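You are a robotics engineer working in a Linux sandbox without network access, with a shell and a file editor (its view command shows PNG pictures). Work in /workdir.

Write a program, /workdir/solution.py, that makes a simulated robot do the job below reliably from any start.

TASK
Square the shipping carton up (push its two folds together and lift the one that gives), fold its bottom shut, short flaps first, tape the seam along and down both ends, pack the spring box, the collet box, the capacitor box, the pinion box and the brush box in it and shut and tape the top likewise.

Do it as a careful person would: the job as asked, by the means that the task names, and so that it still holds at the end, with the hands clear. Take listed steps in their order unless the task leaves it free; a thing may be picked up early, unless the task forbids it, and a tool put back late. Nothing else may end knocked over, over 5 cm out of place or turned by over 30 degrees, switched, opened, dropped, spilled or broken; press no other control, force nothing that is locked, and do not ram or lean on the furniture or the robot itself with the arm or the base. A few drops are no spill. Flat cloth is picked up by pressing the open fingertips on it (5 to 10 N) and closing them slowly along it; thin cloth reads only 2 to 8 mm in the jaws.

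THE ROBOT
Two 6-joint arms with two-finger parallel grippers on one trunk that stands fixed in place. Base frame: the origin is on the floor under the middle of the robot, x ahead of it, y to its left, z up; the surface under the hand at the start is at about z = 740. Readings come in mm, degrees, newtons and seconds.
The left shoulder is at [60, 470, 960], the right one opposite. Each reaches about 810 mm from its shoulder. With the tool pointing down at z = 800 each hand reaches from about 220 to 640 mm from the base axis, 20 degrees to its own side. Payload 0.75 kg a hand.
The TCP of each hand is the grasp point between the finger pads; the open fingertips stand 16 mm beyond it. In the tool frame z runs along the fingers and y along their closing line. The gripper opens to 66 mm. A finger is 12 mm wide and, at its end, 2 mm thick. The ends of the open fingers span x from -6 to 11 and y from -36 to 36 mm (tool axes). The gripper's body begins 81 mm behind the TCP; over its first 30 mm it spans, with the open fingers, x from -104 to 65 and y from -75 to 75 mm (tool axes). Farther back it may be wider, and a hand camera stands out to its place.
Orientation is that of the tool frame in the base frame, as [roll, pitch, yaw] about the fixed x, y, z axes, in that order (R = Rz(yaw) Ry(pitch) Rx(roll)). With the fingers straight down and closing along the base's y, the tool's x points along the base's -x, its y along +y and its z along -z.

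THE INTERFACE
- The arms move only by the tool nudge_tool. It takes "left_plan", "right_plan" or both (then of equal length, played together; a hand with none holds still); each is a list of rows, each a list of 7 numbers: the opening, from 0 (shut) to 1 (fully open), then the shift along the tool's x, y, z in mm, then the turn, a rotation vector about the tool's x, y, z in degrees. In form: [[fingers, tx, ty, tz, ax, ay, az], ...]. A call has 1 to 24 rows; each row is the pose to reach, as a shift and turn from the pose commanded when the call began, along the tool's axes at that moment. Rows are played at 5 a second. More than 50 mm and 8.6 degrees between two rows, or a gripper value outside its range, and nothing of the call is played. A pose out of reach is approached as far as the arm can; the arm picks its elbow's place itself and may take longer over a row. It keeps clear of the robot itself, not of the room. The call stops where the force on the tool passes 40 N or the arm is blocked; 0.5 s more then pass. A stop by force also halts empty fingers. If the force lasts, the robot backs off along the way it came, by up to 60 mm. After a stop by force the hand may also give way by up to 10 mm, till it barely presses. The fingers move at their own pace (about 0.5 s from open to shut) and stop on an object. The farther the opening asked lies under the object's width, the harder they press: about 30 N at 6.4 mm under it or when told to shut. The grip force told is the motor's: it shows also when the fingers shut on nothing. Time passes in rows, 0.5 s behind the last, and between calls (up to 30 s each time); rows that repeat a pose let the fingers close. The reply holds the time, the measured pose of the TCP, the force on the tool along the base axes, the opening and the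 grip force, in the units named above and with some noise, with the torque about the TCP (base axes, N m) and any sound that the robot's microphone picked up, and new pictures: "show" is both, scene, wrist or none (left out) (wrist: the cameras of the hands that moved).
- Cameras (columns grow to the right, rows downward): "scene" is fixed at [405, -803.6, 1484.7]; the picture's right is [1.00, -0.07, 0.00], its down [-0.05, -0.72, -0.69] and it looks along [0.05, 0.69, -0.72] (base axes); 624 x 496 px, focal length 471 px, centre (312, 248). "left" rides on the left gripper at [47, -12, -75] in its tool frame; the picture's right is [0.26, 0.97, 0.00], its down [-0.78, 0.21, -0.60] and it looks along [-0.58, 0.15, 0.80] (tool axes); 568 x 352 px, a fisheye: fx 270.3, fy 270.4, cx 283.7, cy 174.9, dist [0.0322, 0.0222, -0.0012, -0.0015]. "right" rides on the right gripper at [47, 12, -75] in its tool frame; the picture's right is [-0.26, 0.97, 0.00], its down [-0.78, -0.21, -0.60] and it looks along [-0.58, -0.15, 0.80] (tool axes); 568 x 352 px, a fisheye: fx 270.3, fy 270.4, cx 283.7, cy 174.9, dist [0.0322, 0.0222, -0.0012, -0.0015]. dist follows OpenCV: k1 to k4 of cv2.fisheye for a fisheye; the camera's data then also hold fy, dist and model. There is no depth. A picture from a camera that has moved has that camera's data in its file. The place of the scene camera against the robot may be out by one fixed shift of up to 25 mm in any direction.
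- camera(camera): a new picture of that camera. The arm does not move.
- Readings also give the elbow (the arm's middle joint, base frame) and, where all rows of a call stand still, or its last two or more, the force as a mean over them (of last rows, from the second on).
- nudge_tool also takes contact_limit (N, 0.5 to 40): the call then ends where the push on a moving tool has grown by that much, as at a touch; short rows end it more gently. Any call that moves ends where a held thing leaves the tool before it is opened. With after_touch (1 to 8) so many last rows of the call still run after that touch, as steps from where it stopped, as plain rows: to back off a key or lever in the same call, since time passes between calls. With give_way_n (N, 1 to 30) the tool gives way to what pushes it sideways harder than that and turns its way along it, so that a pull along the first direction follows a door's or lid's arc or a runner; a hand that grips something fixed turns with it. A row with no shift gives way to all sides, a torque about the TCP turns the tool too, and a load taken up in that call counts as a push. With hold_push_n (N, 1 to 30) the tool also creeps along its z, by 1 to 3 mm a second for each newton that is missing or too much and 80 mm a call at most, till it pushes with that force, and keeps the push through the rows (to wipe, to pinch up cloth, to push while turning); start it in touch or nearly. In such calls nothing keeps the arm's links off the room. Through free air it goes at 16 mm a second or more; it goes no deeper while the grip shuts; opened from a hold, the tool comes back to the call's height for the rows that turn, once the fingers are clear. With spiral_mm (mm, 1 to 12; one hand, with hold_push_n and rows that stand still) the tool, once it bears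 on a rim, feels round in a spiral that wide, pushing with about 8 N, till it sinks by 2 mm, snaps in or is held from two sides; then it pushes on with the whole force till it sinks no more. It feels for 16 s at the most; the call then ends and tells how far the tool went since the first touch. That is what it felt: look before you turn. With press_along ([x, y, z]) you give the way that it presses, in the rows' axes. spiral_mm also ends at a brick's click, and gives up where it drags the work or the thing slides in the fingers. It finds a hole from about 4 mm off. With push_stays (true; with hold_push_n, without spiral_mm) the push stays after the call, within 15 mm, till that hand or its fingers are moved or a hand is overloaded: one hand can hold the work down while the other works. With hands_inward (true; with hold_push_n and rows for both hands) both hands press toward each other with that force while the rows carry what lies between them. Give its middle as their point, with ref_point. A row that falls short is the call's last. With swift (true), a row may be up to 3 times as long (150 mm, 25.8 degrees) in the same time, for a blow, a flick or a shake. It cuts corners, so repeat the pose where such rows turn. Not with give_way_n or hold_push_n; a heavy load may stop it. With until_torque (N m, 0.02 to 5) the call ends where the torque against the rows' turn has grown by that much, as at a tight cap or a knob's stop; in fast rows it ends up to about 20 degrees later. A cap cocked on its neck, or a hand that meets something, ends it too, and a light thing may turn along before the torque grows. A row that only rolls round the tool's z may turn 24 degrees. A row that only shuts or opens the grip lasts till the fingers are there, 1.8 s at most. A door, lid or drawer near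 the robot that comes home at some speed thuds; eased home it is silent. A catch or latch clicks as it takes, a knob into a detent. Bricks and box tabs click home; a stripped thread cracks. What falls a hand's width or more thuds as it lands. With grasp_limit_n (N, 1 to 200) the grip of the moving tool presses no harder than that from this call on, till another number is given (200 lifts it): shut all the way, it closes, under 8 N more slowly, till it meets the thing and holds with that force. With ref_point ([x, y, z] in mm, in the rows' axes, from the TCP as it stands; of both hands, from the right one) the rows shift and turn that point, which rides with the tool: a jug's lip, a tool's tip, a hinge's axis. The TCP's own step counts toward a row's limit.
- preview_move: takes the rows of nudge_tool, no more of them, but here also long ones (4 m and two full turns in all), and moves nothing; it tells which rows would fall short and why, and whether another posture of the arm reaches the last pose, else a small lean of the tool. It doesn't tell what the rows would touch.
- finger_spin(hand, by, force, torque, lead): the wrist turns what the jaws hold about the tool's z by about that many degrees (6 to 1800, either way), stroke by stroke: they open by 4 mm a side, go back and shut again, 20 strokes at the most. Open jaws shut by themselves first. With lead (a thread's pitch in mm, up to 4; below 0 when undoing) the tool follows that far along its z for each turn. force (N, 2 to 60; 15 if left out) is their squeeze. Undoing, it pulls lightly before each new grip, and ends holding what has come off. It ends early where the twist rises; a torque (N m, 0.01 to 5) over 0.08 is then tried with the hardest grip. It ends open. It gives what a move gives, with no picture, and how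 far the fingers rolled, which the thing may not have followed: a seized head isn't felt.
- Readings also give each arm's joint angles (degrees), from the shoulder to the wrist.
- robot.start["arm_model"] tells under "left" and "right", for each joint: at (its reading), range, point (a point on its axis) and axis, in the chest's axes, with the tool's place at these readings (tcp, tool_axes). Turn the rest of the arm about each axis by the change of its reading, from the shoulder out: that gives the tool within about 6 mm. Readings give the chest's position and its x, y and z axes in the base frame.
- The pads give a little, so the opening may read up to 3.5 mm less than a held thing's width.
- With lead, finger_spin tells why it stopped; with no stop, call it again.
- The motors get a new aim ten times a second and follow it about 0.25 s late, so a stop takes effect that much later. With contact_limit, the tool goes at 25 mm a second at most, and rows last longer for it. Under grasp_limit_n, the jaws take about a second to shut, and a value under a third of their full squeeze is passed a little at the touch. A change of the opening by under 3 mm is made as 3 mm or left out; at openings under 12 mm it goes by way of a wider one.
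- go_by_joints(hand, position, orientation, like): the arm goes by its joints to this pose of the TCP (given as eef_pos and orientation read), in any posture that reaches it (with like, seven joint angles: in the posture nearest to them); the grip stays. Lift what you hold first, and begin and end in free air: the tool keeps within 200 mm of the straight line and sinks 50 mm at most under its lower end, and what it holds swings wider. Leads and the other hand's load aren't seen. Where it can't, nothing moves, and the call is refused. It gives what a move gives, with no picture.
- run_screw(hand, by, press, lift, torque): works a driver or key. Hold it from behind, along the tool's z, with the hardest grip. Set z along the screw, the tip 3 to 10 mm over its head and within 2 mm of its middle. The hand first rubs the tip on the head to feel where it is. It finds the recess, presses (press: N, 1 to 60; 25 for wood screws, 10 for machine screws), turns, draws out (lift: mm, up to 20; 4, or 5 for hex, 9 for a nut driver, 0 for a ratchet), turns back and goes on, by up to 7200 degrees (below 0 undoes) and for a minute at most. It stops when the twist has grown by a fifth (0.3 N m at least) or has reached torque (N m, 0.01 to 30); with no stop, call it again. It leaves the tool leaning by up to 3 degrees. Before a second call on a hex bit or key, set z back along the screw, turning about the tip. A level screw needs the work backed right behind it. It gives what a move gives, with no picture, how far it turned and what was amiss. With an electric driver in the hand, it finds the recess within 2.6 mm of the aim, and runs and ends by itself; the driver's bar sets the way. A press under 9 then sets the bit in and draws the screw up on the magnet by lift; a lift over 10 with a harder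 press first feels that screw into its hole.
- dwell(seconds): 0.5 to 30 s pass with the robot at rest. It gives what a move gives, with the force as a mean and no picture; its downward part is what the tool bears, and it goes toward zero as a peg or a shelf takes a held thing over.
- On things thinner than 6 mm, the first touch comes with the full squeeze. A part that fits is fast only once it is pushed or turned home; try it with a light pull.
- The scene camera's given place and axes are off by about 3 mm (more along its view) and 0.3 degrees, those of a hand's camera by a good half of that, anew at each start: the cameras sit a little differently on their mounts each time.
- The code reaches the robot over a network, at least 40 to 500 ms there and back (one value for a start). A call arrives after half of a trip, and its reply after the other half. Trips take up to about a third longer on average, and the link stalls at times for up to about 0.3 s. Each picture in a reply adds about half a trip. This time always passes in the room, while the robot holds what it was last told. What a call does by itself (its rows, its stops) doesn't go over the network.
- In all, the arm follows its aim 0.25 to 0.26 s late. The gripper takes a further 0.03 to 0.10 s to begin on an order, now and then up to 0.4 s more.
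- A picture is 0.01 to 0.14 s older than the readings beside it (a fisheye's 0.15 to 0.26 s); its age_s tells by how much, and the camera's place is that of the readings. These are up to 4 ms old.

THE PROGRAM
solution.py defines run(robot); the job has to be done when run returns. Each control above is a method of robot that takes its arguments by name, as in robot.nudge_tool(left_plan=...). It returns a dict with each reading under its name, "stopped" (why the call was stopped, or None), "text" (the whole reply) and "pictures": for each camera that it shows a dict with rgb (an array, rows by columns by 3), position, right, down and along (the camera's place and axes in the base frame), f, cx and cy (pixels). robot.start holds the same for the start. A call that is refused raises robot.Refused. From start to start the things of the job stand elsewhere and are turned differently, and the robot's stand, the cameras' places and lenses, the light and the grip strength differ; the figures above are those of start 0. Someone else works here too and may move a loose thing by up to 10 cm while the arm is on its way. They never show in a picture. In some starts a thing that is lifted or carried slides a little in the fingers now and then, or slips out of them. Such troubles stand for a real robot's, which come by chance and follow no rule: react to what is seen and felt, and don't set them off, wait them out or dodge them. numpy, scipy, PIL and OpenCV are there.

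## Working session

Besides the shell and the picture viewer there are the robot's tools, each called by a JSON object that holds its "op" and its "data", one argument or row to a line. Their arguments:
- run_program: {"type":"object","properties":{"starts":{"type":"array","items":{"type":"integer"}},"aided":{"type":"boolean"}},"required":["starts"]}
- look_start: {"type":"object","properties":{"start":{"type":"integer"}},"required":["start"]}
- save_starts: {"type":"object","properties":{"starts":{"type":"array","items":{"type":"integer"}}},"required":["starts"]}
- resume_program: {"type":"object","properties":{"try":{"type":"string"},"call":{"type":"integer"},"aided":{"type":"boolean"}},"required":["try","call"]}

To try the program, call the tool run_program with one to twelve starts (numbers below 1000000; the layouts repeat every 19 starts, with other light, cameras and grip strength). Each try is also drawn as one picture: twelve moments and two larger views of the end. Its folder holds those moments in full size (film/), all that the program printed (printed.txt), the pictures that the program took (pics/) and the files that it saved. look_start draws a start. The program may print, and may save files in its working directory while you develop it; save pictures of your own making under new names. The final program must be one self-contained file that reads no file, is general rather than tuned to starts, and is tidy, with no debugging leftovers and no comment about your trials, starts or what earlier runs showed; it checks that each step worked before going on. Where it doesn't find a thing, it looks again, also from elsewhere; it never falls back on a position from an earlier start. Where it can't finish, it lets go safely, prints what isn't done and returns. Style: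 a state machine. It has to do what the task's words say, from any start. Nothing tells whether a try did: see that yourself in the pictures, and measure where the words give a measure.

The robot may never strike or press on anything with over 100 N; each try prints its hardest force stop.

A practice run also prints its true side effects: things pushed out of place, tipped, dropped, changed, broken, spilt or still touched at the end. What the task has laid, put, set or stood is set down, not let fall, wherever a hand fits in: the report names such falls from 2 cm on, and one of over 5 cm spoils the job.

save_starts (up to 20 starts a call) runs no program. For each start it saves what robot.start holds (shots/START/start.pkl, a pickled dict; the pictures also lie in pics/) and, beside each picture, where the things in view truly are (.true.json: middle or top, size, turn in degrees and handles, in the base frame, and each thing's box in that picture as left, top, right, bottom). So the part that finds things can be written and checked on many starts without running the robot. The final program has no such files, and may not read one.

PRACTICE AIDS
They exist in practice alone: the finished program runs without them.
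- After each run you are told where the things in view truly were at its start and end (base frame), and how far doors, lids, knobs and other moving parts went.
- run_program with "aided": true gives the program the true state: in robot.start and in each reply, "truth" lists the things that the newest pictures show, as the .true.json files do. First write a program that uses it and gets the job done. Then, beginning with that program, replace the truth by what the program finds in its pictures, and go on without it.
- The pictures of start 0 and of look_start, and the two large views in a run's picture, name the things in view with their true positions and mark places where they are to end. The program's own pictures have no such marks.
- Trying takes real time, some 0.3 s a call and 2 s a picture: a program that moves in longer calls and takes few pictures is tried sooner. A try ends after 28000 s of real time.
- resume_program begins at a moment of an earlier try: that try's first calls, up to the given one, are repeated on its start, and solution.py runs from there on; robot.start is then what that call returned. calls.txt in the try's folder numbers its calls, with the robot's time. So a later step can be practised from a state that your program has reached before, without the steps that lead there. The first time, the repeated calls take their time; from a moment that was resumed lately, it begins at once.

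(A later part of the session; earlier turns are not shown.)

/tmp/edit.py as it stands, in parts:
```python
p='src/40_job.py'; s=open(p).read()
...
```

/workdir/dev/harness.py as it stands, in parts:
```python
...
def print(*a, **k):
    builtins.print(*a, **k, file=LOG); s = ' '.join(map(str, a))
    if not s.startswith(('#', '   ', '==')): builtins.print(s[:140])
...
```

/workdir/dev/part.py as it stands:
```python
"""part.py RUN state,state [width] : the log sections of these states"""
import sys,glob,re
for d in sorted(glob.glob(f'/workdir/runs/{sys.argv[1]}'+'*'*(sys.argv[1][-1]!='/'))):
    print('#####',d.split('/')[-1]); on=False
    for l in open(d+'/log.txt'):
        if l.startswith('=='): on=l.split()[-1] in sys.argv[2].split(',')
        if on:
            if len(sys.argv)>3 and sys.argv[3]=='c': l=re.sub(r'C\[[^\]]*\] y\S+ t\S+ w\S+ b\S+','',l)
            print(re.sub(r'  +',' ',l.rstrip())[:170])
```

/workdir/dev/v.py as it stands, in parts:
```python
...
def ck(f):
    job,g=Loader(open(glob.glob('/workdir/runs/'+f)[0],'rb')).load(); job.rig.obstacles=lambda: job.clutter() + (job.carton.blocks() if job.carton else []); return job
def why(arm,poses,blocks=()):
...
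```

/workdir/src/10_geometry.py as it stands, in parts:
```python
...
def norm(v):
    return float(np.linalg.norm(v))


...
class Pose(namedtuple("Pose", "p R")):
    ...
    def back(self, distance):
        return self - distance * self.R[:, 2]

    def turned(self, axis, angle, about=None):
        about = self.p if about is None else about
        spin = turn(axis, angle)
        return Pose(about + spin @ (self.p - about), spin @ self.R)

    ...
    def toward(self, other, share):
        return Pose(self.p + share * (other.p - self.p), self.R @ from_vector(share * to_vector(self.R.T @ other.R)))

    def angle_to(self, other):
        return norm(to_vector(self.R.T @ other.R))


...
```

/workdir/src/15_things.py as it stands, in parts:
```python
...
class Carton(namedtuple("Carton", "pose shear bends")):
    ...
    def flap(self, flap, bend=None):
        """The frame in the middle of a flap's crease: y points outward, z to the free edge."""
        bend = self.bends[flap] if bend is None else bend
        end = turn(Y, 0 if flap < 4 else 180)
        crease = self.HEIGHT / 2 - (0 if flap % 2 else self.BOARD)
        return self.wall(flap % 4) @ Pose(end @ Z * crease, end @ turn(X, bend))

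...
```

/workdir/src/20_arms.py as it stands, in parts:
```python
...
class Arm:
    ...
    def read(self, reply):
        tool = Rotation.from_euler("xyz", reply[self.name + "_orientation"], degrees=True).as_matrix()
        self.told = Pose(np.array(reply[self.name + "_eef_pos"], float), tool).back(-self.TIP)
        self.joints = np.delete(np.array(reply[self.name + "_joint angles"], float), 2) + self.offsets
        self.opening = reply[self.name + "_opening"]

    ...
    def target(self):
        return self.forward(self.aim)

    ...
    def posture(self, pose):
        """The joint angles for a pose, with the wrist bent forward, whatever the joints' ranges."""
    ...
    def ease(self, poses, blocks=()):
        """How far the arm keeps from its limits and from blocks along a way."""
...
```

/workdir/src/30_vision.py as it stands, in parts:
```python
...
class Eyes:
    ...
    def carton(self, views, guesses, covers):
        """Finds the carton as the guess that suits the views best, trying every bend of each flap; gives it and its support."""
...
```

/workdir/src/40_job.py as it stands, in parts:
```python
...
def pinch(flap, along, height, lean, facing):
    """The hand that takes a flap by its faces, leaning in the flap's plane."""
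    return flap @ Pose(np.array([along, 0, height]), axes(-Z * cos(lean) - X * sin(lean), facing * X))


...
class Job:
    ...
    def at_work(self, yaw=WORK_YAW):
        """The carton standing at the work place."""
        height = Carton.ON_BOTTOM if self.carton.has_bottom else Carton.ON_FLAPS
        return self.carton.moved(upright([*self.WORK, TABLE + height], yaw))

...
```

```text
truly, at the end (base frame, mm): shipping carton middle [335.0, -231.0, 838.0], turned -76.0 degrees; spring box middle [354.0, 261.0, 753.0], turned -102.0 degrees; collet box middle [385.0, 162.0, 755.0], turned -50.0 degrees; capacitor box middle [430.0, 260.0, 756.0], turned 1.0 degrees; pinion box middle [475.0, 183.0, 758.0], turned 106.0 degrees; brush box middle [551.0, 96.0, 752.0], turned -33.0 degrees; shipping carton back top flap middle [375.0, -402.0, 845.0], turned to 0.0 degrees (shut 90.0, open 0.0); shipping carton back wall middle [296.0, -378.0, 819.0], turned to 125.2 degrees (shut 90.0, open 0.0); shipping carton left top flap middle [376.0, -272.0, 949.0], turned to 0.0 degrees (shut 90.0, open 0.0); shipping carton left wall middle [301.0, -249.0, 924.0], turned to 54.8 degrees (shut 90.0, open 0.0); shipping carton back bottom flap middle [217.0, -355.0, 793.0], turned to -3.0 degrees (shut 90.0, open 0.0); shipping carton left bottom flap middle [226.0, -226.0, 898.0], turned to 0.0 degrees (shut 90.0, open 0.0); shipping carton front top flap middle [413.0, -256.0, 865.0], turned to 1.0 degrees (shut 90.0, open 0.0); shipping carton right wall middle [331.0, -361.0, 733.0], turned to 54.8 degrees (shut 90.0, open 0.0); shipping carton right bottom flap middle [256.0, -337.0, 708.0], turned to -0.0 degrees (shut 90.0, open 0.0)
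truly, parts that move: shipping carton left bottom flap turns from 90 (shut) to 0 (open) degrees: 0 at the start, 0 to 0 on the way, 0 at the end; shipping carton front bottom flap turns from 90 (shut) to 0 (open) degrees: 0 at the start, 0 to 1.2 on the way, 1 at the end; shipping carton left wall turns from 90 (shut) to 0 (open) degrees: 2 at the start, 2 to 119.5 on the way, 54.8 at the end; shipping carton back bottom flap turns from 90 (shut) to 0 (open) degrees: 0 at the start, -4.7 to 0.4 on the way, -3 at the end; shipping carton left top flap turns from 90 (shut) to 0 (open) degrees: 0 at the start, 0 to 0 on the way, 0 at the end; shipping carton back wall turns from 90 (shut) to 0 (open) degrees: 178 at the start, 60.5 to 178 on the way, 125.2 at the end; shipping carton front top flap turns from 90 (shut) to 0 (open) degrees: 0 at the start, 0 to 1.2 on the way, 1 at the end; shipping carton back top flap turns from 90 (shut) to 0 (open) degrees: 0 at the start, 0 to 0 on the way, 0 at the end
!! 107 right hand out of reach, approached as far as the arm can: row 8 (row 8: the arm can't take that pose from this posture; short by 6.0
!! 113 right hand out of reach, approached as far as the arm can: row 6 (row 6: the arm would meet the robot's body; short by 16.0 mm and 5.
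inspect: the carton is not in sight
inspect: the carton is not in sight
inspect: the carton is not in sight
inspect: the carton is not in sight
inspect: the carton is not in sight
Giving up at 'inspect': the bottom is not shut and taped; the spring box is not packed; the collet box is not packed; the capacitor box is n
end r=324 cpu=41

start 2206: the program ran to its end; ended at 2003 s after 852 calls; force stops 0; side effects: none; picture: runs/138_start2206/film.png
truly, at the start (base frame, mm): shipping carton middle [418.0, -123.0, 742.0], turned -68.0 degrees; spring box middle [561.0, 24.0, 753.0], turned -179.0 degrees; shipping carton inside top [379.0, -138.0, 818.0], turned -68.0 degrees; collet box middle [368.0, 153.0, 755.0], turned -89.0 degrees; capacitor box middle [404.0, 54.0, 756.0], turned 13.0 degrees; pinion box middle [285.0, 187.0, 758.0], turned 83.0 degrees; brush box middle [524.0, 211.0, 752.0], turned -101.0 degrees; shipping carton front bottom flap middle [338.0, -155.0, 742.0], turned to 0.0 degrees (shut 90.0, open 0.0); shipping carton left bottom flap middle [328.0, -121.0, 748.0], turned to 0.0 degrees (shut 90.0, open 0.0); shipping carton back bottom flap middle [394.0, -294.0, 751.0], turned to 0.0 degrees (shut 90.0, open 0.0); shipping carton left wall middle [405.0, -90.0, 748.0], turned to 2.0 degrees (shut 90.0, open 0.0); shipping carton back wall middle [474.0, -262.0, 751.0], turned to 178.0 degrees (shut 90.0, open 0.0); shipping carton right bottom flap middle [411.0, -325.0, 744.0], turned to -0.0 degrees (shut 90.0, open 0.0); shipping carton right wall middle [487.0, -295.0, 744.0], turned to 2.0 degrees (shut 90.0, open 0.0); shipping carton front top flap middle [498.0, -90.0, 742.0], turned to 0.0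 degrees (shut 90.0, open 0.0); shipping carton left top flap middle [481.0, -59.0, 748.0], turned to 0.0 degrees (shut 90.0, open 0.0)
truly, at the end (base frame, mm): shipping carton middle [495.0, -94.0, 790.0], turned -44.0 degrees; shipping carton inside top [442.0, -149.0, 748.0], turned -44.0 degrees
truly, parts that move: shipping carton front bottom flap turns from 90 (shut) to 0 (open) degrees: 0 at the start, -1.5 to 90.3 on the way, 90 at the end; shipping carton left bottom flap turns from 90 (shut) to 0 (open) degrees: 0 at the start, -2.6 to 143 on the way, 89.7 at the end; shipping carton back bottom flap turns from 90 (shut) to 0 (open) degrees: 0 at the start, -6.1 to 90.3 on the way, 90 at the end; shipping carton left wall turns from 90 (shut) to 0 (open) degrees: 2 at the start, 2 to 135 on the way, 88.3 at the end; shipping carton back wall turns from 90 (shut) to 0 (open) degrees: 178 at the start, 45 to 178 on the way, 91.7 at the end; shipping carton right bottom flap turns from 90 (shut) to 0 (open) degrees: -0 at the start, -3.3 to 142.9 on the way, 89.7 at the end; shipping carton right wall turns from 90 (shut) to 0 (open) degrees: 2 at the start, 2 to 135 on the way, 88.3 at the end; shipping carton front top flap turns from 90 (shut) to 0 (open) degrees: 0 at the start, -110.2 to 90.3 on the way, 90.3 at the end
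!! STOP 522 stopped in row 5 (left hand): the held thing left the tool; the commanded pose is now the measured one
pack: stopped in row 5 (left hand): the held thing left the tool; the commanded pose is now the measured one
The carton is packed, shut and taped.
end r=1272 cpu=77

start 2207: the program ran to its end; ended at 2065 s after 860 calls; force stops 0; side effects: none; picture: runs/138_start2207/film.png
truly, at the start (base frame, mm): shipping carton middle [446.0, -96.0, 742.0], turned -85.0 degrees; spring box middle [297.0, 55.0, 753.0], turned -163.0 degrees; shipping carton inside top [404.0, -99.0, 818.0], turned -85.0 degrees; collet box middle [335.0, 126.0, 755.0], turned -10.0 degrees; capacitor box middle [292.0, -123.0, 756.0], turned 103.0 degrees; pinion box middle [427.0, 125.0, 758.0], turned 165.0 degrees; brush box middle [501.0, 120.0, 752.0], turned 69.0 degrees; shipping carton back bottom flap middle [373.0, -253.0, 751.0], turned to 0.0 degrees (shut 90.0, open 0.0); shipping carton front bottom flap middle [360.0, -103.0, 742.0], turned to 0.0 degrees (shut 90.0, open 0.0); shipping carton left bottom flap middle [361.0, -68.0, 748.0], turned to 0.0 degrees (shut 90.0, open 0.0); shipping carton back wall middle [459.0, -245.0, 751.0], turned to 178.0 degrees (shut 90.0, open 0.0); shipping carton right bottom flap middle [380.0, -287.0, 744.0], turned to -0.0 degrees (shut 90.0, open 0.0); shipping carton left wall middle [443.0, -61.0, 748.0], turned to 2.0 degrees (shut 90.0, open 0.0); shipping carton right wall middle [462.0, -280.0, 744.0], turned to 2.0 degrees (shut 90.0, open 0.0); shipping carton back top flap middle [545.0, -238.0, 751.0], turned to 0.0 degrees (shut 90.0, open 0.0); shipping carton front top flap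 middle [532.0, -88.0, 742.0], turned to 0.0 degrees (shut 90.0, open 0.0)
truly, at the end (base frame, mm): shipping carton middle [494.0, -102.0, 790.0], turned -44.0 degrees; shipping carton inside top [441.0, -157.0, 748.0], turned -44.0 degrees
truly, parts that move: shipping carton back bottom flap turns from 90 (shut) to 0 (open) degrees: 0 at the start, -6.2 to 90.3 on the way, 90 at the end; shipping carton front bottom flap turns from 90 (shut) to 0 (open) degrees: 0 at the start, -1.8 to 90.3 on the way, 90 at the end; shipping carton left bottom flap turns from 90 (shut) to 0 (open) degrees: 0 at the start, -1.1 to 142.7 on the way, 89.7 at the end; shipping carton back wall turns from 90 (shut) to 0 (open) degrees: 178 at the start, 45 to 178 on the way, 92.4 at the end; shipping carton right bottom flap turns from 90 (shut) to 0 (open) degrees: -0 at the start, -3.3 to 145.6 on the way, 89.7 at the end; shipping carton left wall turns from 90 (shut) to 0 (open) degrees: 2 at the start, 2 to 135 on the way, 87.6 at the end; shipping carton right wall turns from 90 (shut) to 0 (open) degrees: 2 at the start, 2 to 135 on the way, 87.6 at the end; shipping carton back top flap turns from 90 (shut) to 0 (open) degrees: 0 at the start, -94.7 to 90.3 on the way, 90.1 at the end
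seek: a box is not in sight
The carton is packed, shut and taped.
end r=1309 cpu=81

start 2208: the program ran to its end; ended at 2163 s after 872 calls; force stops 0; side effects: none; picture: runs/138_start2208/film.png
truly, at the start (base frame, mm): spring box middle [531.0, 99.0, 753.0], turned -130.0 degrees; shipping carton inside top [429.0, -190.0, 818.0], turned -95.0 degrees; collet box middle [452.0, 55.0, 755.0], turned 92.0 degrees; capacitor box middle [357.0, 45.0, 756.0], turned 25.0 degrees; pinion box middle [302.0, -49.0, 758.0], turned 63.0 degrees; brush box middle [323.0, 176.0, 752.0], turned -115.0 degrees; shipping carton left bottom flap middle [392.0, -151.0, 748.0], turned to 0.0 degrees (shut 90.0, open 0.0); shipping carton front bottom flap middle [385.0, -186.0, 742.0], turned to 0.0 degrees (shut 90.0, open 0.0); shipping carton back bottom flap middle [373.0, -336.0, 751.0], turned to 0.0 degrees (shut 90.0, open 0.0); shipping carton left wall middle [474.0, -158.0, 748.0], turned to 2.0 degrees (shut 90.0, open 0.0); shipping carton back wall middle [459.0, -343.0, 751.0], turned to 178.0 degrees (shut 90.0, open 0.0); shipping carton right bottom flap middle [374.0, -371.0, 744.0], turned to -0.0 degrees (shut 90.0, open 0.0); shipping carton left top flap middle [556.0, -165.0, 748.0], turned to 0.0 degrees (shut 90.0, open 0.0); shipping carton right wall middle [456.0, -378.0, 744.0], turned to 2.0 degrees (shut 90.0, open 0.0); shipping carton front top flap middle [557.0, -200.0, 742.0], turned to 0.0 degrees (shut 90.0, open 0.0); shipping carton back top flap middle [545.0, -350.0, 751.0], turned to 0.0 degrees (shut 90.0, open 0.0)
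truly, at the end (base frame, mm): shipping carton middle [488.0, -93.0, 790.0], turned -37.0 degrees; shipping carton inside top [441.0, -154.0, 748.0], turned -37.0 degrees; red tape gun middle [466.0, -601.0, 769.0], turned 21.0 degrees
truly, parts that move: shipping carton left bottom flap turns from 90 (shut) to 0 (open) degrees: 0 at the start, -4.2 to 142.2 on the way, 89.7 at the end; shipping carton front bottom flap turns from 90 (shut) to 0 (open) degrees: 0 at the start, -0.3 to 90.3 on the way, 90 at the end; shipping carton back bottom flap turns from 90 (shut) to 0 (open) degrees: 0 at the start, -5.8 to 90.8 on the way, 90 at the end; shipping carton left wall turns from 90 (shut) to 0 (open) degrees: 2 at the start, 2 to 135 on the way, 88 at the end; shipping carton back wall turns from 90 (shut) to 0 (open) degrees: 178 at the start, 45 to 178 on the way, 92 at the end; shipping carton right bottom flap turns from 90 (shut) to 0 (open) degrees: -0 at the start, -2.6 to 141.5 on the way, 89.7 at the end; shipping carton left top flap turns from 90 (shut) to 0 (open) degrees: 0 at the start, 0 to 142.5 on the way, 90 at the end; shipping carton right wall turns from 90 (shut) to 0 (open) degrees: 2 at the start, 2 to 135 on the way, 88 at the end
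seek: a box is not in sight
clear: the fingers have missed the capacitor box
The carton is packed, shut and taped.
end r=1363 cpu=81

start 2209: the program ran to its end; ended at 2292 s after 851 calls; force stops 0; side effects: none; picture: runs/138_start2209/film.png
truly, at the start (base frame, mm): shipping carton middle [411.0, -121.0, 742.0], turned -48.0 degrees; spring box middle [374.0, 194.0, 753.0], turned 61.0 degrees; shipping carton inside top [380.0, -150.0, 818.0], turned -48.0 degrees; collet box middle [292.0, 251.0, 755.0], turned -73.0 degrees; capacitor box middle [305.0, 105.0, 756.0], turned 89.0 degrees; pinion box middle [607.0, 109.0, 758.0], turned -51.0 degrees; brush box middle [522.0, 89.0, 752.0], turned -60.0 degrees; shipping carton left wall middle [387.0, -95.0, 748.0], turned to 2.0 degrees (shut 90.0, open 0.0); shipping carton left bottom flap middle [326.0, -151.0, 748.0], turned to 0.0 degrees (shut 90.0, open 0.0); shipping carton front bottom flap middle [347.0, -179.0, 742.0], turned to 0.0 degrees (shut 90.0, open 0.0); shipping carton left top flap middle [448.0, -40.0, 748.0], turned to 0.0 degrees (shut 90.0, open 0.0); shipping carton front top flap middle [474.0, -63.0, 742.0], turned to 0.0 degrees (shut 90.0, open 0.0); shipping carton back wall middle [512.0, -232.0, 751.0], turned to 178.0 degrees (shut 90.0, open 0.0); shipping carton back bottom flap middle [448.0, -290.0, 751.0], turned to 0.0 degrees (shut 90.0, open 0.0); shipping carton back top flap middle [576.0, -174.0, 751.0], turned to 0.0 degrees (shut 90.0, open 0.0); shipping carton right wall middle [536.0, -258.0, 744.0], turned to 2.0 degrees (shut 90.0, open 0.0)
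truly, at the end (base frame, mm): shipping carton middle [485.0, -105.0, 790.0], turned -40.0 degrees; shipping carton inside top [435.0, -164.0, 748.0], turned -40.0 degrees
truly, parts that move: shipping carton left wall turns from 90 (shut) to 0 (open) degrees: 2 at the start, 2 to 135 on the way, 88.1 at the end; shipping carton left bottom flap turns from 90 (shut) to 0 (open) degrees: 0 at the start, -1 to 143.2 on the way, 89.7 at the end; shipping carton front bottom flap turns from 90 (shut) to 0 (open) degrees: 0 at the start, -1.5 to 90.3 on the way, 90 at the end; shipping carton left top flap turns from 90 (shut) to 0 (open) degrees: 0 at the start, 0 to 142.5 on the way, 90 at the end; shipping carton front top flap turns from 90 (shut) to 0 (open) degrees: 0 at the start, -99.6 to 90.3 on the way, 90.3 at the end; shipping carton back wall turns from 90 (shut) to 0 (open) degrees: 178 at the start, 45 to 178 on the way, 91.9 at the end; shipping carton back bottom flap turns from 90 (shut) to 0 (open) degrees: 0 at the start, -4.7 to 90.3 on the way, 90 at the end; shipping carton back top flap turns from 90 (shut) to 0 (open) degrees: 0 at the start, -95.6 to 90.3 on the way, 90 at the end
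The carton is packed, shut and taped.
end r=1386 cpu=76

start 2210: the program ran to its end; ended at 2156 s after 881 calls; force stops 0; side effects: none; picture: runs/138_start2210/film.png
truly, at the start (base frame, mm): shipping carton middle [468.0, -57.0, 742.0], turned -81.0 degrees; spring box middle [525.0, 141.0, 753.0], turned -42.0 degrees; shipping carton inside top [426.0, -64.0, 818.0], turned -81.0 degrees; collet box middle [333.0, 118.0, 755.0], turned 95.0 degrees; capacitor box middle [486.0, 237.0, 756.0], turned -6.0 degrees; pinion box middle [308.0, 254.0, 758.0], turned 154.0 degrees; brush box middle [421.0, 142.0, 752.0], turned 155.0 degrees; shipping carton front bottom flap middle [382.0, -71.0, 742.0], turned to 0.0 degrees (shut 90.0, open 0.0); shipping carton left bottom flap middle [381.0, -35.0, 748.0], turned to 0.0 degrees (shut 90.0, open 0.0); shipping carton back bottom flap middle [406.0, -219.0, 751.0], turned to 0.0 degrees (shut 90.0, open 0.0); shipping carton right bottom flap middle [415.0, -253.0, 744.0], turned to -0.0 degrees (shut 90.0, open 0.0); shipping carton left wall middle [462.0, -22.0, 748.0], turned to 2.0 degrees (shut 90.0, open 0.0); shipping carton back wall middle [491.0, -205.0, 751.0], turned to 178.0 degrees (shut 90.0, open 0.0); shipping carton right wall middle [497.0, -240.0, 744.0], turned to 2.0 degrees (shut 90.0, open 0.0); shipping carton left top flap middle [544.0, -10.0, 748.0], turned to 0.0 degrees (shut 90.0, open 0.0); shipping carton front top flap middle [553.0, -44.0, 742.0], turned to 0.0 degrees (shut 90.0, open 0.0)
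truly, at the end (base frame, mm): shipping carton middle [485.0, -86.0, 790.0], turned -34.0 degrees; shipping carton inside top [442.0, -150.0, 748.0], turned -34.0 degrees
truly, parts that move: shipping carton front bottom flap turns from 90 (shut) to 0 (open) degrees: 0 at the start, -1.5 to 90.3 on the way, 90 at the end; shipping carton left bottom flap turns from 90 (shut) to 0 (open) degrees: 0 at the start, -1.7 to 142.1 on the way, 89.7 at the end; shipping carton back bottom flap turns from 90 (shut) to 0 (open) degrees: 0 at the start, -10.4 to 90.7 on the way, 90 at the end; shipping carton right bottom flap turns from 90 (shut) to 0 (open) degrees: -0 at the start, -3.7 to 145.7 on the way, 89.7 at the end; shipping carton left wall turns from 90 (shut) to 0 (open) degrees: 2 at the start, 2 to 135 on the way, 89.6 at the end; shipping carton back wall turns from 90 (shut) to 0 (open) degrees: 178 at the start, 45 to 178 on the way, 90.4 at the end; shipping carton right wall turns from 90 (shut) to 0 (open) degrees: 2 at the start, 2 to 135 on the way, 89.6 at the end; shipping carton left top flap turns from 90 (shut) to 0 (open) degrees: 0 at the start, -0.3 to 142.6 on the way, 90 at the end
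The carton is packed, shut and taped.
end r=1315 cpu=79
```

```bash
cd /workdir; python dev/part.py 138_start2205 slide,open_up,inspect 2>&1 | cut -c1-200 | head -48; sed -n '/    def slide(/,/^    def square_up/p' src/40_job.py | head -150
```

```text
##### 138_start2205
== #64 t=169 r=98 slide
 locate 0.98 d[0 0 0] y-0 w0 b0/0/0/0 C[ 517 -225 747] y-74 t0 w2 b0/0/0/0
#71 [(10, -1)] r[-3 -2 0]o66 C[ 517 -225 747] y-74 t0 w2 b0/0/0/0
#72 dragged r[-3 -1 0]o66 C[ 469 -180 747] y-79 t0 w2 b0/0/0/0
 carton 0.99 d[0 0 0] y-0 w0 b0/-0/0/-0 C[ 468 -180 747] y-79 t0 w2 b0/0/0/0
== #78 t=198 r=117 open_up
 locate 0.97 d[0 1 0] y-1 w0 b0/-0/0/-0 C[ 468 -180 746] y-79 t0 w2 b-0/0/0/0
#86 ('down', 408) l[-3 2 -3]o3 r[-5 -1 -2]o14 C[ 468 -180 746] y-79 t0 w2 b-0/0/0/0
#87 ('touch', -7) l[2 1 0]o2 r[-3 7 1]o14 C[ 467 -176 746] y-79 t0 w2 b-0/0/0/0
#88 ('touch', -8) l[ 0 -1 0]o2 r[0 0 0]o12
#89 ('pushed', -13) l[0 0 0]o2 r[ 2 -4 6]o12 C[ 467 -174 763] y-79 t0 w15 b-0/0/0/0
#90 ('45', -60) l[0 0 0]o2 r[ 3 -1 7]o24 C[ 464 -149 804] y-79 t0 w53 b-0/0/0/0
#91 95 l[0 0 0]o2 r[ 16 -28 -2]o23 C[ 464 -142 828] y-78 t1 w119 b-0/0/0/0
#93 let go l[0 0 0]o3 r[1 0 3]o24 C[ 462 -166 814] y-81 t0 w70 b-0/0/0/0
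 carton 0.99 d[1 2 0] y-0 w0 b0/1/1/-1 C[ 463 -166 814] y-81 t0 w70 b-0/0/0/0
    def slide(self):
        """Drags the flat carton under the fingertips to where it is opened; from afar, first with the right hand alone."""
        rig, carton, target, arms = self.rig, self.carton, self.at_opening(), self.rig.arms
        if norm(carton.pose.at([-130, 0, 30]) - self.left.shoulder) > 715:
            target, arms = carton.moved(Pose(target.pose.p + 12 * Y, carton.pose.R)), [self.right]

        def hand(arm, stage, choice):
            (lean, facing), place = choice, stage.pose.at([130 * self.sides[arm] * (len(arms) - 1), 5, 30])
            return leaning(place, unit((arm.shoulder - place) * [1, 1, 0]), lean, facing * Z)

        def way(arm, choice):
            return [hand(arm, carton, choice) + 70 * Z, hand(arm, carton, choice), hand(arm, target, choice)]

        choices = list(itertools.product((10, 20, 28, 35), (-1, 1)))
        self.park(*[arm for arm in rig.arms if arm not in arms])
        grip = 0.0 if len(arms) > 1 else 1.0
        chosen = {arm: rig.begin(arm, {c: way(arm, c) for c in choices}, grip, self.clutter(), enough=15) for arm in arms}
        self.confirm(*arms)
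        self.expect(target)
        rig.move({arm: hand(arm, carton, chosen[arm]) + 20 * Z for arm in arms})
        force = min(4 + 3 * self.tries["slide"], 15)
        rig.move({arm: Goal(hand(arm, carton, chosen[arm]), push=-force * Z) for arm in arms}, step=8)
        self.note(list(chosen.values()))
        goals = {arm: hand(arm, target, chosen[arm]) for arm in arms}
        ahead = {arm: unit(goal.p - arm.target.p + 0.1) for arm, goal in goals.items()}
        rig.move({arm: Goal(goal, push=force * (0.4 * ahead[arm] - Z)) for arm, goal in goals.items()}, step=10)
        self.note("dragged")
        rig.move({arm: [arm.pose + 10 * Z, arm.pose + 70 * Z] for arm in arms}, step=15)
        self.done()

    def open_up(self):
        """Pushes the flat carton's folds together and lifts the right one, between the fingertips, till the short walls stand."""
        rig, left, right, carton = self.rig, self.left, self.right, self.carton
        along, _, front = carton.pose.R.T
        again, raised = self.tries["open_up"] - 1, max(carton.shear, 2)
        openings = {left: 3.0, right: 14.0 - 3 * (again % 2)}

        def nail(arm, place):
            """The hand whose inner fingertip is at a place."""
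            outward = self.sides[arm] * along
            return leaning(place + (openings[arm] / 2 + 2) * (outward * cos(30) - Z * sin(30)), outward, 30, front)

        def squeeze(poses, force, weight):
            return {arm: Goal(pose, push=-force * self.sides[arm] * along - weight * (arm is left or raised < 4) * Z)
                    for arm, pose in poses.items()}

        def span():
            return along @ (right.pose.p - left.pose.p)

        folds = {arm: carton.corner(side, side) for arm, side in self.sides.items()}
        folds[left][2] = TABLE + (openings[left] + 4) * sin(30)
        starts = {arm: nail(arm, folds[arm] + 12 * side * along) for arm, side in self.sides.items()}
        for arm, start in starts.items():
            rig.begin(arm, {0: [start + 70 * Z, start]}, openings[arm] / 66)
        self.confirm(left, right)
        self.expect(*[carton.sheared(shear).settled() for shear in (62, 45, 30, 16)])
        rig.move({arm: start + 20 * Z for arm, start in starts.items()})
        rig.settle(rig.arms)
        rig.move(squeeze(starts, 0, 8), step=8)
        self.note(("down", round(span())))
        level, shut = right.pose.p[2] - starts[right].p[2], span() - 24
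        touches = {arm: arm.pose - 12 * side * along for arm, side in self.sides.items()}
        for force in (6, 9):
            rig.move(squeeze(touches, force, 4), step=6)
            touches = {arm: arm.pose for arm in rig.arms}
            self.note(("touch", round(span() - shut)))
        hinge = touches[left].p + (Carton.LENGTH + 3) * along
        hinge += front * (front @ (touches[right].p - hinge)) + (TABLE + Carton.BOARD + level - hinge[2]) * Z

        def cage(angle, force, lean=30, opening=24, weight=0):
            fold = hinge + Carton.WIDTH * (along * cos(angle) + Z * sin(angle))
            place = fold + (Carton.BOARD - opening / 2 * sin(lean)) * Z - 0.3 * opening * along
            return Goal(leaning(place, along, lean, front), opening / 66, -force * along - weight * Z)

        def stop(force):
            return Goal(touches[left], push=0.8 * force * along - 6 * Z)

        if span() < shut - 30:
            raise Setback("the fingertips do not bear on both folds")
        hardest, low = 15 + 2 * again, max(raised, 11)
        rig.move({left: [stop(12), stop(hardest)],
                  right: [cage(low, force, 30, openings[right]) for force in (12, hardest)]}, step=6)
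        self.note(("pushed", round(span() - shut)))
        rig.move({left: [stop(14), stop(9), stop(5)],
                  right: [cage(20, 14, 30, 16), cage(30, 9, 30, 20), cage(45, 4, 35)]}, step=8)
        self.note(("45", round(span() - shut)))
        if span() > shut - 44:
            rig.move({left: stop(6), right: [cage(20, 6), cage(5, 4)]}, step=10)
            raise Setback("the folds do not give")
        rig.move({left: stop(3),
                  right: [cage(angle, 3, lean, weight=2) for angle, lean in ((62, 40), (78, 45), (95, 45))]}, step=10)
        self.note("95")
        rig.wait(10)
        free = cage(74, 0, 45).pose + 5 * Z
        rig.move({left: stop(1), right: [cage(85, 0, 45), free, free + 85 * along]}, step=10)
        self.note("let go")
        rig.move({left: [touches[left] - 15 * along + 5 * Z, touches[left] - 25 * along + 90 * Z],
                  right: free + 90 * along + 50 * Z}, step=20)
        self.done()

    def place(self):
        """Brings the carton to the work place, standing."""
        del self.tries["reach"]
        if self.carton.lying or min(self.carton.bends[1:4:2]) < 35:
            self.carry(self.at_work(self.WORK_YAW - 8 * (self.carton.shear < 75)))
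        else:
            self.shove(self.at_work())

    def carry(self, target):
        """Moves the carton by a flap to where the target stands; by a flap that leans, or with a load, it stays on the table."""
        rig, arm, carton, lying = self.rig, self.right, self.carton, self.carton.lying
        flaps = [Carton.LEFT] if lying else [Carton.RIGHT, Carton.LEFT] + [Carton.FAR, Carton.NEAR] * carton.has_bottom
        flaps = [flap for flap in flaps if carton.bends[flap] < 35]
        dips, alongs = ((25, 35, 45), (-55,)) if lying else ((0,), (0, -45, 45))
        ways = {}
        for flap, dip, lean, along, facing in itertools.product(flaps, dips, (0, -20, 20, -40), alongs, (1, -1)):
            hold = pinch(carton.flap(flap), along, 35, lean, facing).turned(carton.flap(flap).R[:, 0], -dip) - 0.3 * dip * Z
            goal = pinch(target.flap(flap), along, 35, lean, facing)
            height = goal.p[2] + (65 if lying else 20 * (abs(carton.bends[flap]) < 25 and not self.packed))
            ways[flap, dip, lean, along, facing] = [hold.back(80), hold, hold + (height - hold.p[2]) * Z,
                                                    goal + (height - goal.p[2]) * Z, goal, goal.back(75)]
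        self.park(self.left)
        choice = rig.begin(arm, ways, 1.0)
        self.confirm(arm)
        self.expect(target)
        self.note(choice)
        _, hold, raised, above, goal, after = ways[choice]
        rig.move({arm: hold}, step=15)
        self.note("around")
        rig.move({arm: Goal(hold + 2.2 * choice[1] * Z, 0.0)}, step=18)
        rig.jaws({arm: 0.0}, 2)
        self.note("pinched")
        self.feel_flap(arm)
        rig.move({arm: [raised, above, goal.toward(above, 0.2)]}, step=18, sweep=5)
        self.note("carried")
        rig.move({arm: Goal(goal, push=-3 * Z)}, step=5)
        rig.jaws({arm: 0.5})
        rig.move({arm: after}, step=20)
        self.done()

    def square_up(self):
```

View /workdir/runs/138_start2205/film.png

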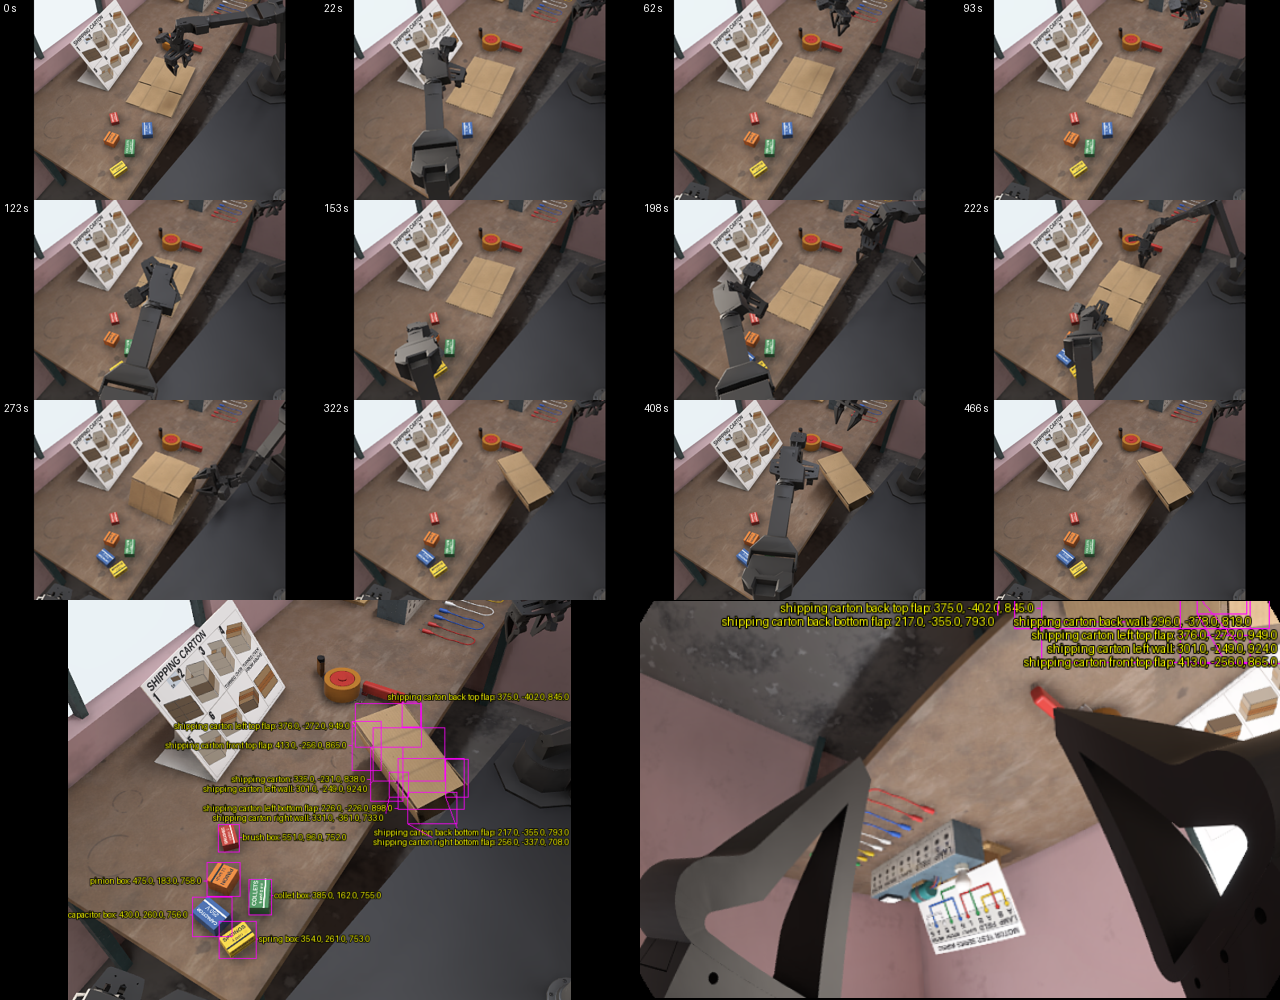

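```bash
cd /workdir; grep -A22 " place$" runs/138_start2205/log.txt | cut -c1-330 | head -30; grep -E "^\((10[0-9]|11[0-6])," runs/138_start2205/plays.txt | python -c "
import sys
for l in sys.stdin:
    t=eval(l); print(t[0],t[2],t[3],t[4],[round(v) for v in t[5]],[round(v) for v in t[9]])"; sed -n '/    def ease(/,/^class Rig/p;/    def within_reach(/,/^    def /p' src/20_arms.py | head -70
```

```text
== #99 t=258 r=157 place
   locate 0.97 d[1 0 0] y0 w-0 b2/0/-1/0  C[ 462 -166  814] y-81 t0 w70 b-0/0/0/0 
#103 (1, 25, 20, -55, 1) r[-2 -1 -2]o66 C[ 463 -166  814] y-81 t0 w70 b-0/0/0/0
#104 around r[ 1 -1  0]o66 
#106 pinched r[ 1 -2  0]o2 C[ 435 -166  844] y-84 t19 w62 b-0/-5/0/0
!! 107 right hand out of reach, approached as far as the arm can: row 8 (row 8: the arm can't take that pose from this posture; short by 6.0 mm and 2.0 degrees)
#107 carried r[-88 -47  49]o2 C[ 435 -174  908] y-79 t32 w71 b-0/-2/0/0
!! 113 right hand out of reach, approached as far as the arm can: row 6 (row 6: the arm would meet the robot's body; short by 16.0 mm and 5.0 degrees)
   carton 0.25 d[ 9 -7 35] y27 w11 b0/-7/5/10  C[ 313 -307  829] y-76 t32 w55 b20/-3/-0/1 6s
inspect: the carton is not in sight
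   carton 0.24 d[-2 21 35] y27 w18 b0/2/-2/-0  C[ 313 -307  829] y-76 t32 w55 b4/-3/0/1 6s
inspect: the carton is not in sight
   carton 0.27 d[ 9 -1 35] y17 w-2 b0/-14/12/3  C[ 313 -307  829] y-76 t32 w55 b-16/-3/0/1 6s
inspect: the carton is not in sight
   carton 0.37 d[ 26 -13  35] y36 w-18 b0/2/-7/2  C[ 313 -307  829] y-76 t32 w55 b4/-3/0/1 6s
inspect: the carton is not in sight
   carton 0.33 d[ 47  47 -10] y-43 w37 b0/3/7/1  C[ 313 -307  829] y-76 t32 w55 b3/-3/0/1 6s
inspect: the carton is not in sight
Giving up at 'inspect': the bottom is not shut and taped; the spring box is not packed; the collet box is not packed; the capacitor box is not packed; the pinion box is not packed; the brush box is not packed; the top is not shut and taped.
end r=324 cpu=41
100 left True False [-25, -45, 120, 0, 85, 0] [-25, -45, 120, 0, 85, 0]
101 right True False [66, 1, 152, -133, 47, 78] [66, 1, 153, -133, 47, 78]
104 right True False [57, 15, 140, -145, 46, 84] [57, 15, 140, -146, 46, 84]
105 right True False [57, 4, 138, -136, 36, 72] [57, 4, 138, -136, 36, 71]
106 right True False [57, 4, 138, -136, 36, 72] [57, 4, 138, -136, 36, 71]
107 right False False [34, 50, 29, 20, 100, -89] [50, -6, 123, -62, 14, -10]
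108 right False False [34, 49, 33, 20, 97, -90] [50, -6, 124, -69, 14, -4]
109 right False False [34, 49, 33, 20, 97, -90] [50, -6, 123, -67, 13, -6]
110 right False False [31, 45, 27, 21, 101, -89] [54, -23, 135, -79, 18, 8]
111 left True False [28, -1, 96, 34, 63, -63] [29, 0, 96, 34, 63, -63]
113 right False False [58, -24, 113, -14, 71, 37] [108, 8, 141, -76, 81, 135]
    def within_reach(self, pose):
        """The pose, leant toward the shoulder as far as the arm's length demands."""
        axis = np.cross(pose.R[:, 2], pose.p - self.shoulder)
        for lean in range(70):
            leant = pose.turned(unit(axis), lean) if lean else pose
            if self.slack(leant) >= 0:
                return leant
        raise Unreachable(f"the {self.name} arm is too short")

    def solve(self, pose):
    def ease(self, poses, blocks=()):
        """How far the arm keeps from its limits and from blocks along a way."""
        way = poses[:1]
        for pose in poses[1:]:
            count = int(max(way[-1].angle_to(pose) / 12, norm(pose.p - way[-1].p) / 50)) + 1
            way += [way[-1].toward(pose, (i + 1) / count) for i in range(count)]
        spare = min(10 + min(self.slack(pose) for pose in way) / 3, 2 * self.room(way, [self.BENCH, self.TABLE_TOP, *blocks]))
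        try:
            joints = np.array([self.posture(self.within_reach(pose)) for pose in way])
        except Unreachable:
            return -np.inf
        jump = np.abs(np.diff(joints, axis=0)).max(initial=0)
        return min(spare, min(map(self.margin, joints)) + 8, joints[:, 4].min() - 10, (70 - jump) / 1.5)

    def torques(self, joints, place, force):
        """Joint torques (N m) that a force at a place makes."""
        _, points, ways = self.chain(joints)
        return np.einsum("ij,ij->i", np.cross(place - points, force), ways) / 1000

    def command(self, joints, push):
        """The pose to command so that the arm comes to these joint angles and pushes with this force."""
        hand, points, _ = self.chain(joints)
        weights = [((points[2] + points[3]) / 2, 8.8, 3), (hand.back(156).p, 7.8, 6), ((points[1] + points[2]) / 2, 7.8, 2)]
        gravity = sum(self.torques(joints, place, -weight * Z) * (np.arange(6) < count) for place, weight, count in weights)
        effort = self.torques(joints, hand.at(self.contact), push)
        if self.load is not None:
            effort = effort + self.torques(joints, hand.at(self.load[1]), self.load[0] * Z)
        friction = (self.FRICTION + self.DRAG * np.abs(gravity)) * self.drift
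        strain = np.clip(effort / self.STIFFNESS, -self.STRAIN, self.STRAIN)
        return self.as_told(joints - self.SAG * gravity + strain + friction + self.trim)

    def balls(self, joints, laden=True):
        """Spheres (x, y, z, radius) that enclose the hand, what it holds and the arm."""
        hand, points, _ = self.chain(joints)
        local = np.vstack([self.HAND_BALLS, self.cargo]) if laden else self.HAND_BALLS
        links = np.vstack([np.linspace(points[1], points[2], 5)[2:-1], np.linspace(points[2], points[3], 6)[:-1]])
        return np.column_stack([np.vstack([hand.at(local[:, :3]), links]), np.r_[local[:, 3], np.full(len(links), 48)]])


class Rig:
```

```bash
cd /workdir; for f in runs/1[123][0-9]_start*/log.txt; do grep -m1 -A9 " place$" $f | grep -E "^#[0-9]+ \([0-9], " | head -1 | sed -E 's/^#[0-9]+ (\([^)]*\)).*(y-?[0-9]+) t.*/\1/'; done | sort | uniq -c; grep -h "out of reach" runs/1[123][0-9]_start*/printed.txt | grep "^!!" | grep right | cut -c1-150 | head
```

```text
      1 #104 (1, 25, 20, -55, 1) r[ 0 -1  0]o66 
      1 #104 (1, 35, 20, -55, 1) r[-3  1 -1]o66 
      1 #105 (1, 25, -40, -55, 1) r[1 1 4]o66 
      1 #105 (1, 25, 0, -55, 1) r[ 0 -1 -1]o66 
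      1 #105 (1, 25, 20, -55, 1) r[ 0 -1  1]o66 
      1 #105 (1, 35, 20, -55, 1) r[-2  1 -2]o66 
      1 #106 (1, 25, 0, -55, 1) r[-1  0  0]o66 
      1 #106 (1, 25, 20, -55, 1) r[ 0 -2 -1]o66 
      1 #106 (1, 35, 20, -55, 1) r[-1  0 -1]o66 
      1 #107 (1, 25, -40, -55, 1) r[ 0 -1  3]o66 
      1 #107 (1, 25, 0, -55, 1) r[0 0 0]o66 
      2 #107 (1, 25, 20, -55, 1) r[ 0 -1 -1]o66 
      1 #108 (1, 25, -20, -55, 1) r[ 1 -1  4]o66 
      1 #108 (1, 25, 0, -55, 1) r[ 0  0 -1]o66 
      1 #109 (1, 25, 20, -55, 1) r[ 0 -1 -1]o66 
      1 #110 (1, 25, -40, -55, 1) r[-1  0  2]o66 
      1 #110 (1, 25, -40, -55, 1) r[0 0 3]o66 
      1 #112 (1, 25, -20, -55, 1) r[ 1 -1  5]o66 
      1 #115 (1, 25, 0, -55, 1) r[0 0 0]o66 
      1 #118 (1, 25, -20, -55, 1) r[ 0 -1  4]o66 
      1 #118 (1, 45, -20, -55, 1) r[ 1 -1  3]o66 
      1 #119 (1, 25, -40, -55, 1) r[1 1 4]o66 
      1 #119 (1, 25, 20, -55, 1) r[1 0 0]o66 
      1 #119 (1, 35, 20, -55, 1) r[-2  2 -1]o66 
      2 #120 (1, 25, 20, -55, 1) r[-1  0  0]o66 
      1 #120 (1, 25, 20, -55, 1) r[-2  1 -2]o66 
      1 #121 (1, 25, -40, -55, 1) r[-1  1  3]o66 
      1 #123 (1, 35, 0, -55, 1) r[-1  1  1]o66 
      1 #125 (1, 25, 20, -55, 1) r[0 1 0]o66 
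      1 #126 (1, 25, 20, -55, 1) r[-1  1  0]o66 
      1 #127 (1, 25, 20, -55, 1) r[ 0 -1 -1]o66 
      1 #129 (1, 35, 20, -55, 1) r[ 0  0 -1]o66 
      1 #130 (1, 25, -20, -55, 1) r[0 0 6]o66 
      1 #140 (1, 25, 20, -55, 1) r[ 0 -1 -1]o66 
      1 #140 (1, 25, 20, -55, 1) r[-1 -1  0]o66 
      1 #140 (1, 35, 20, -55, 1) r[-2  0 -1]o66 
      1 #145 (1, 25, -20, -55, 1) r[1 0 2]o66 
      1 #145 (1, 25, -20, -55, 1) r[1 0 4]o66 
      1 #146 (1, 25, 20, -55, 1) r[-1 -1  0]o66 
      2 #146 (1, 25, 20, -55, 1) r[0 0 0]o66 
      1 #148 (1, 25, 20, -55, 1) r[-1 -2  1]o66 
      1 #151 (1, 35, 20, -55, 1) r[-1  0  2]o66 
      1 #151 (1, 35, 20, -55, 1) r[0 1 2]o66 
      1 #154 (1, 25, -40, -55, 1) r[1 1 2]o66 
      1 #156 (1, 25, 0, -55, 1) r[ 0  0 -1]o66 
      1 #157 (1, 25, 20, -55, 1) r[-1  0  0]o66 
      1 #159 (1, 35, 20, -55, 1) r[0 0 0]o66 
      1 #160 (1, 25, 20, -55, 1) r[0 0 0]o66 
      1 #162 (1, 25, -40, -55, 1) r[0 0 4]o66 
      1 #162 (1, 25, 0, -55, 1) r[ 0 -1  0]o65 
      1 #162 (1, 25, 20, -55, 1) r[0 1 0]o65 
      1 #164 (1, 25, 20, -55, 1) r[ 0 -1  1]o66 
      1 #166 (1, 25, -40, -55, 1) r[0 0 3]o66 
      1 #183 (1, 25, -40, -55, 1) r[0 0 3]o66 
      1 #184 (1, 25, 20, -55, 1) r[0 1 0]o66 
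      1 #208 (1, 45, -40, -55, 1) r[0 0 4]o66 
      1 #224 (1, 25, 20, -55, 1) r[-1  0  0]o66 
      1 #232 (1, 25, 0, -55, 1) r[ 0 -1  0]o66 
      1 #243 (1, 35, 20, -55, 1) r[-1  0  0]o66 
      1 #92 (1, 25, -20, -55, 1) r[ 1 -1  5]o66 
      1 #93 (1, 35, 20, -55, 1) r[-1  0 -1]o66 
      1 #95 (1, 25, 20, -55, 1) r[-1  0 -2]o66 
      1 (1, 0, -40, 45, 1)
     11 (1, 25, -20, -55, 1)
     12 (1, 25, -40, -55, 1)
      3 (1, 25, 0, -55, 1)
     22 (1, 25, 20, -55, 1)
      1 (1, 35, -40, -55, 1)
      2 (1, 35, 20, -55, 1)
      1 (1, 45, -20, -55, 1)
      1 (1, 45, -40, -55, 1)
      1 (1, 45, 0, -55, 1)
!! 564 right hand out of reach, approached as far as the arm can: row 1 (row 1: the arm can't take that pose from this posture; short by 0.0
!! 107 right hand out of reach, approached as far as the arm can: row 8 (row 8: the arm can't take that pose from this posture; short by 6.0
!! 113 right hand out of reach, approached as far as the arm can: row 6 (row 6: the arm would meet the robot's body; short by 16.0 mm and 5.
```

```bash
cd /workdir; grep -n "out of reach" runs/138_start2205/log.txt | head -1 | cut -c1-600; cat > /tmp/a.py <<'E'
exec(open('/workdir/dev/v.py').read())
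job=ck('138_start2205/ck_0099_*')
arm=job.right; carton=job.carton; target=job.at_work(job.WORK_YAW-8*(carton.shear<75)); flap=1
res=[]
for dip,lean,along,facing in itertools.product((25,35,45),(0,-20,20,-40),(-55,),(1,-1)):
    hold = pinch(carton.flap(flap), along, 35, lean, facing).turned(carton.flap(flap).R[:, 0], -dip) - 0.3 * dip * Z
    goal = pinch(target.flap(flap), along, 35, lean, facing)
    height = goal.p[2] + 65
    way=[hold.back(80), hold, hold + (height - hold.p[2]) * Z, goal + (height - goal.p[2]) * Z, goal, goal.back(75)]
    try: res.append((arm.ease(way),(dip,lean,along,facing),why(arm,way),way))
    except Exception as e: pass
res.sort(key=lambda r:-r[0])
for r in res[:7]: print(r[1],r[2])
way=res[0][3]; a,b=way[2],way[3]
n=int(max(norm(a.p-b.p)/18,a.angle_to(b)/5))+1
for i in range(n+1): print(arm.posture(a.toward(b,i/n)).round(),end=' ')
E
python /tmp/a.py; sed -n '/    def rest(/,/^    def /p;/    def solve(/,/^    def ease/p' src/20_arms.py; sed -n '/    def recover(/,/^    def [a-z]/p' src/40_job.py
```

```text
38:!! 107 right hand out of reach, approached as far as the arm can: row 8 (row 8: the arm can't take that pose from this posture; short by 6.0 mm and 2.0 degrees)
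(25, 20, -55, 1) ease 3 slack -20 room 45 margin 19 lo [  31.   -8.   26. -145.   14.  -90.] hi [ 66.  49. 152.  21. 101.  84.]
(35, 20, -55, 1) ease 3 slack -20 room 66 margin 19 lo [  31.   -9.   26. -141.   19.  -90.] hi [ 61.  49. 148.  21. 101.  80.]
(45, 20, -55, 1) ease 2 slack -20 room 85 margin 19 lo [  31.   -9.   26. -129.   12.  -90.] hi [ 55.  49. 141.  21. 101.  68.]
(25, 0, -55, 1) ease 1 slack -27 room 39 margin 17 lo [  42.    0.   27. -104.   44.  -85.] hi [ 80.  51. 135.  -0. 101.  56.]
(35, 0, -55, 1) ease 1 slack -27 room 63 margin 17 lo [ 42.  -1.  27. -92.  43. -85.] hi [ 76.  51. 131.  -0. 101.  42.]
(45, 0, -55, 1) ease 1 slack -27 room 80 margin 17 lo [ 42.  -1.  27. -73.  37. -85.] hi [ 70.  51. 125.  -0. 101.  22.]
(25, -20, -55, 1) ease -2 slack -35 room 36 margin 17 lo [ 49.  13.  28. -79.  69. -83.] hi [ 83.  52. 112. -20. 101.  39.]
[  57.   -8.  133. -111.   26.   43.] [ 54.  -8. 129. -98.  19.  28.] [ 52.  -7. 125. -75.  15.   4.] [ 49.  -6. 121. -43.  15. -29.] [ 47.  -4. 116. -18.  18. -55.] [ 45.  -2. 111.  -4.  24. -70.] [ 43.   1. 106.   3.  31. -78.] [ 41.   4. 100.   8.  38. -83.] [ 40.   8.  93.  11.  46. -86.] [ 39.  12.  87.  13.  53. -88.] [ 38.  16.  79.  15.  61. -89.] [ 37.  21.  71.  16.  69. -90.] [ 36.  27.  61.  17.  78. -90.] [ 35.  33.  49.  18.  87. -89.] [ 35.  43.  32.  19.  99. -88.] [ 34.  52.  16.  21. 111. -85.]     def rest(self):
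        """Takes the measured pose for the commanded one, as the robot does after a stop."""
        self.sent, self.aim, self.push = self.told, self.joints.copy(), NO_PUSH
        self.drift, self.trim, self.synced = np.zeros(6), np.zeros(6), False

    @property
    def target(self):
    def solve(self, pose):
        """The joint angles that come nearest to a pose."""
        joints = self.posture(self.within_reach(pose))
        if self.margin(joints) < -12:
            raise Unreachable(f"the {self.name} arm's joints end before {np.round(joints)}")
        return np.clip(joints, self.LOW + self.offsets, self.HIGH + self.offsets)

    def room(self, poses, blocks):
        """How far the hand's body keeps from blocks."""
        centres = np.array([pose.at(self.BODY_BALLS[:, :3]) for pose in poses])
        return min((gap(block, centres) - self.BODY_BALLS[:, 3]).min() for block in blocks)

    def ease(self, poses, blocks=()):
```

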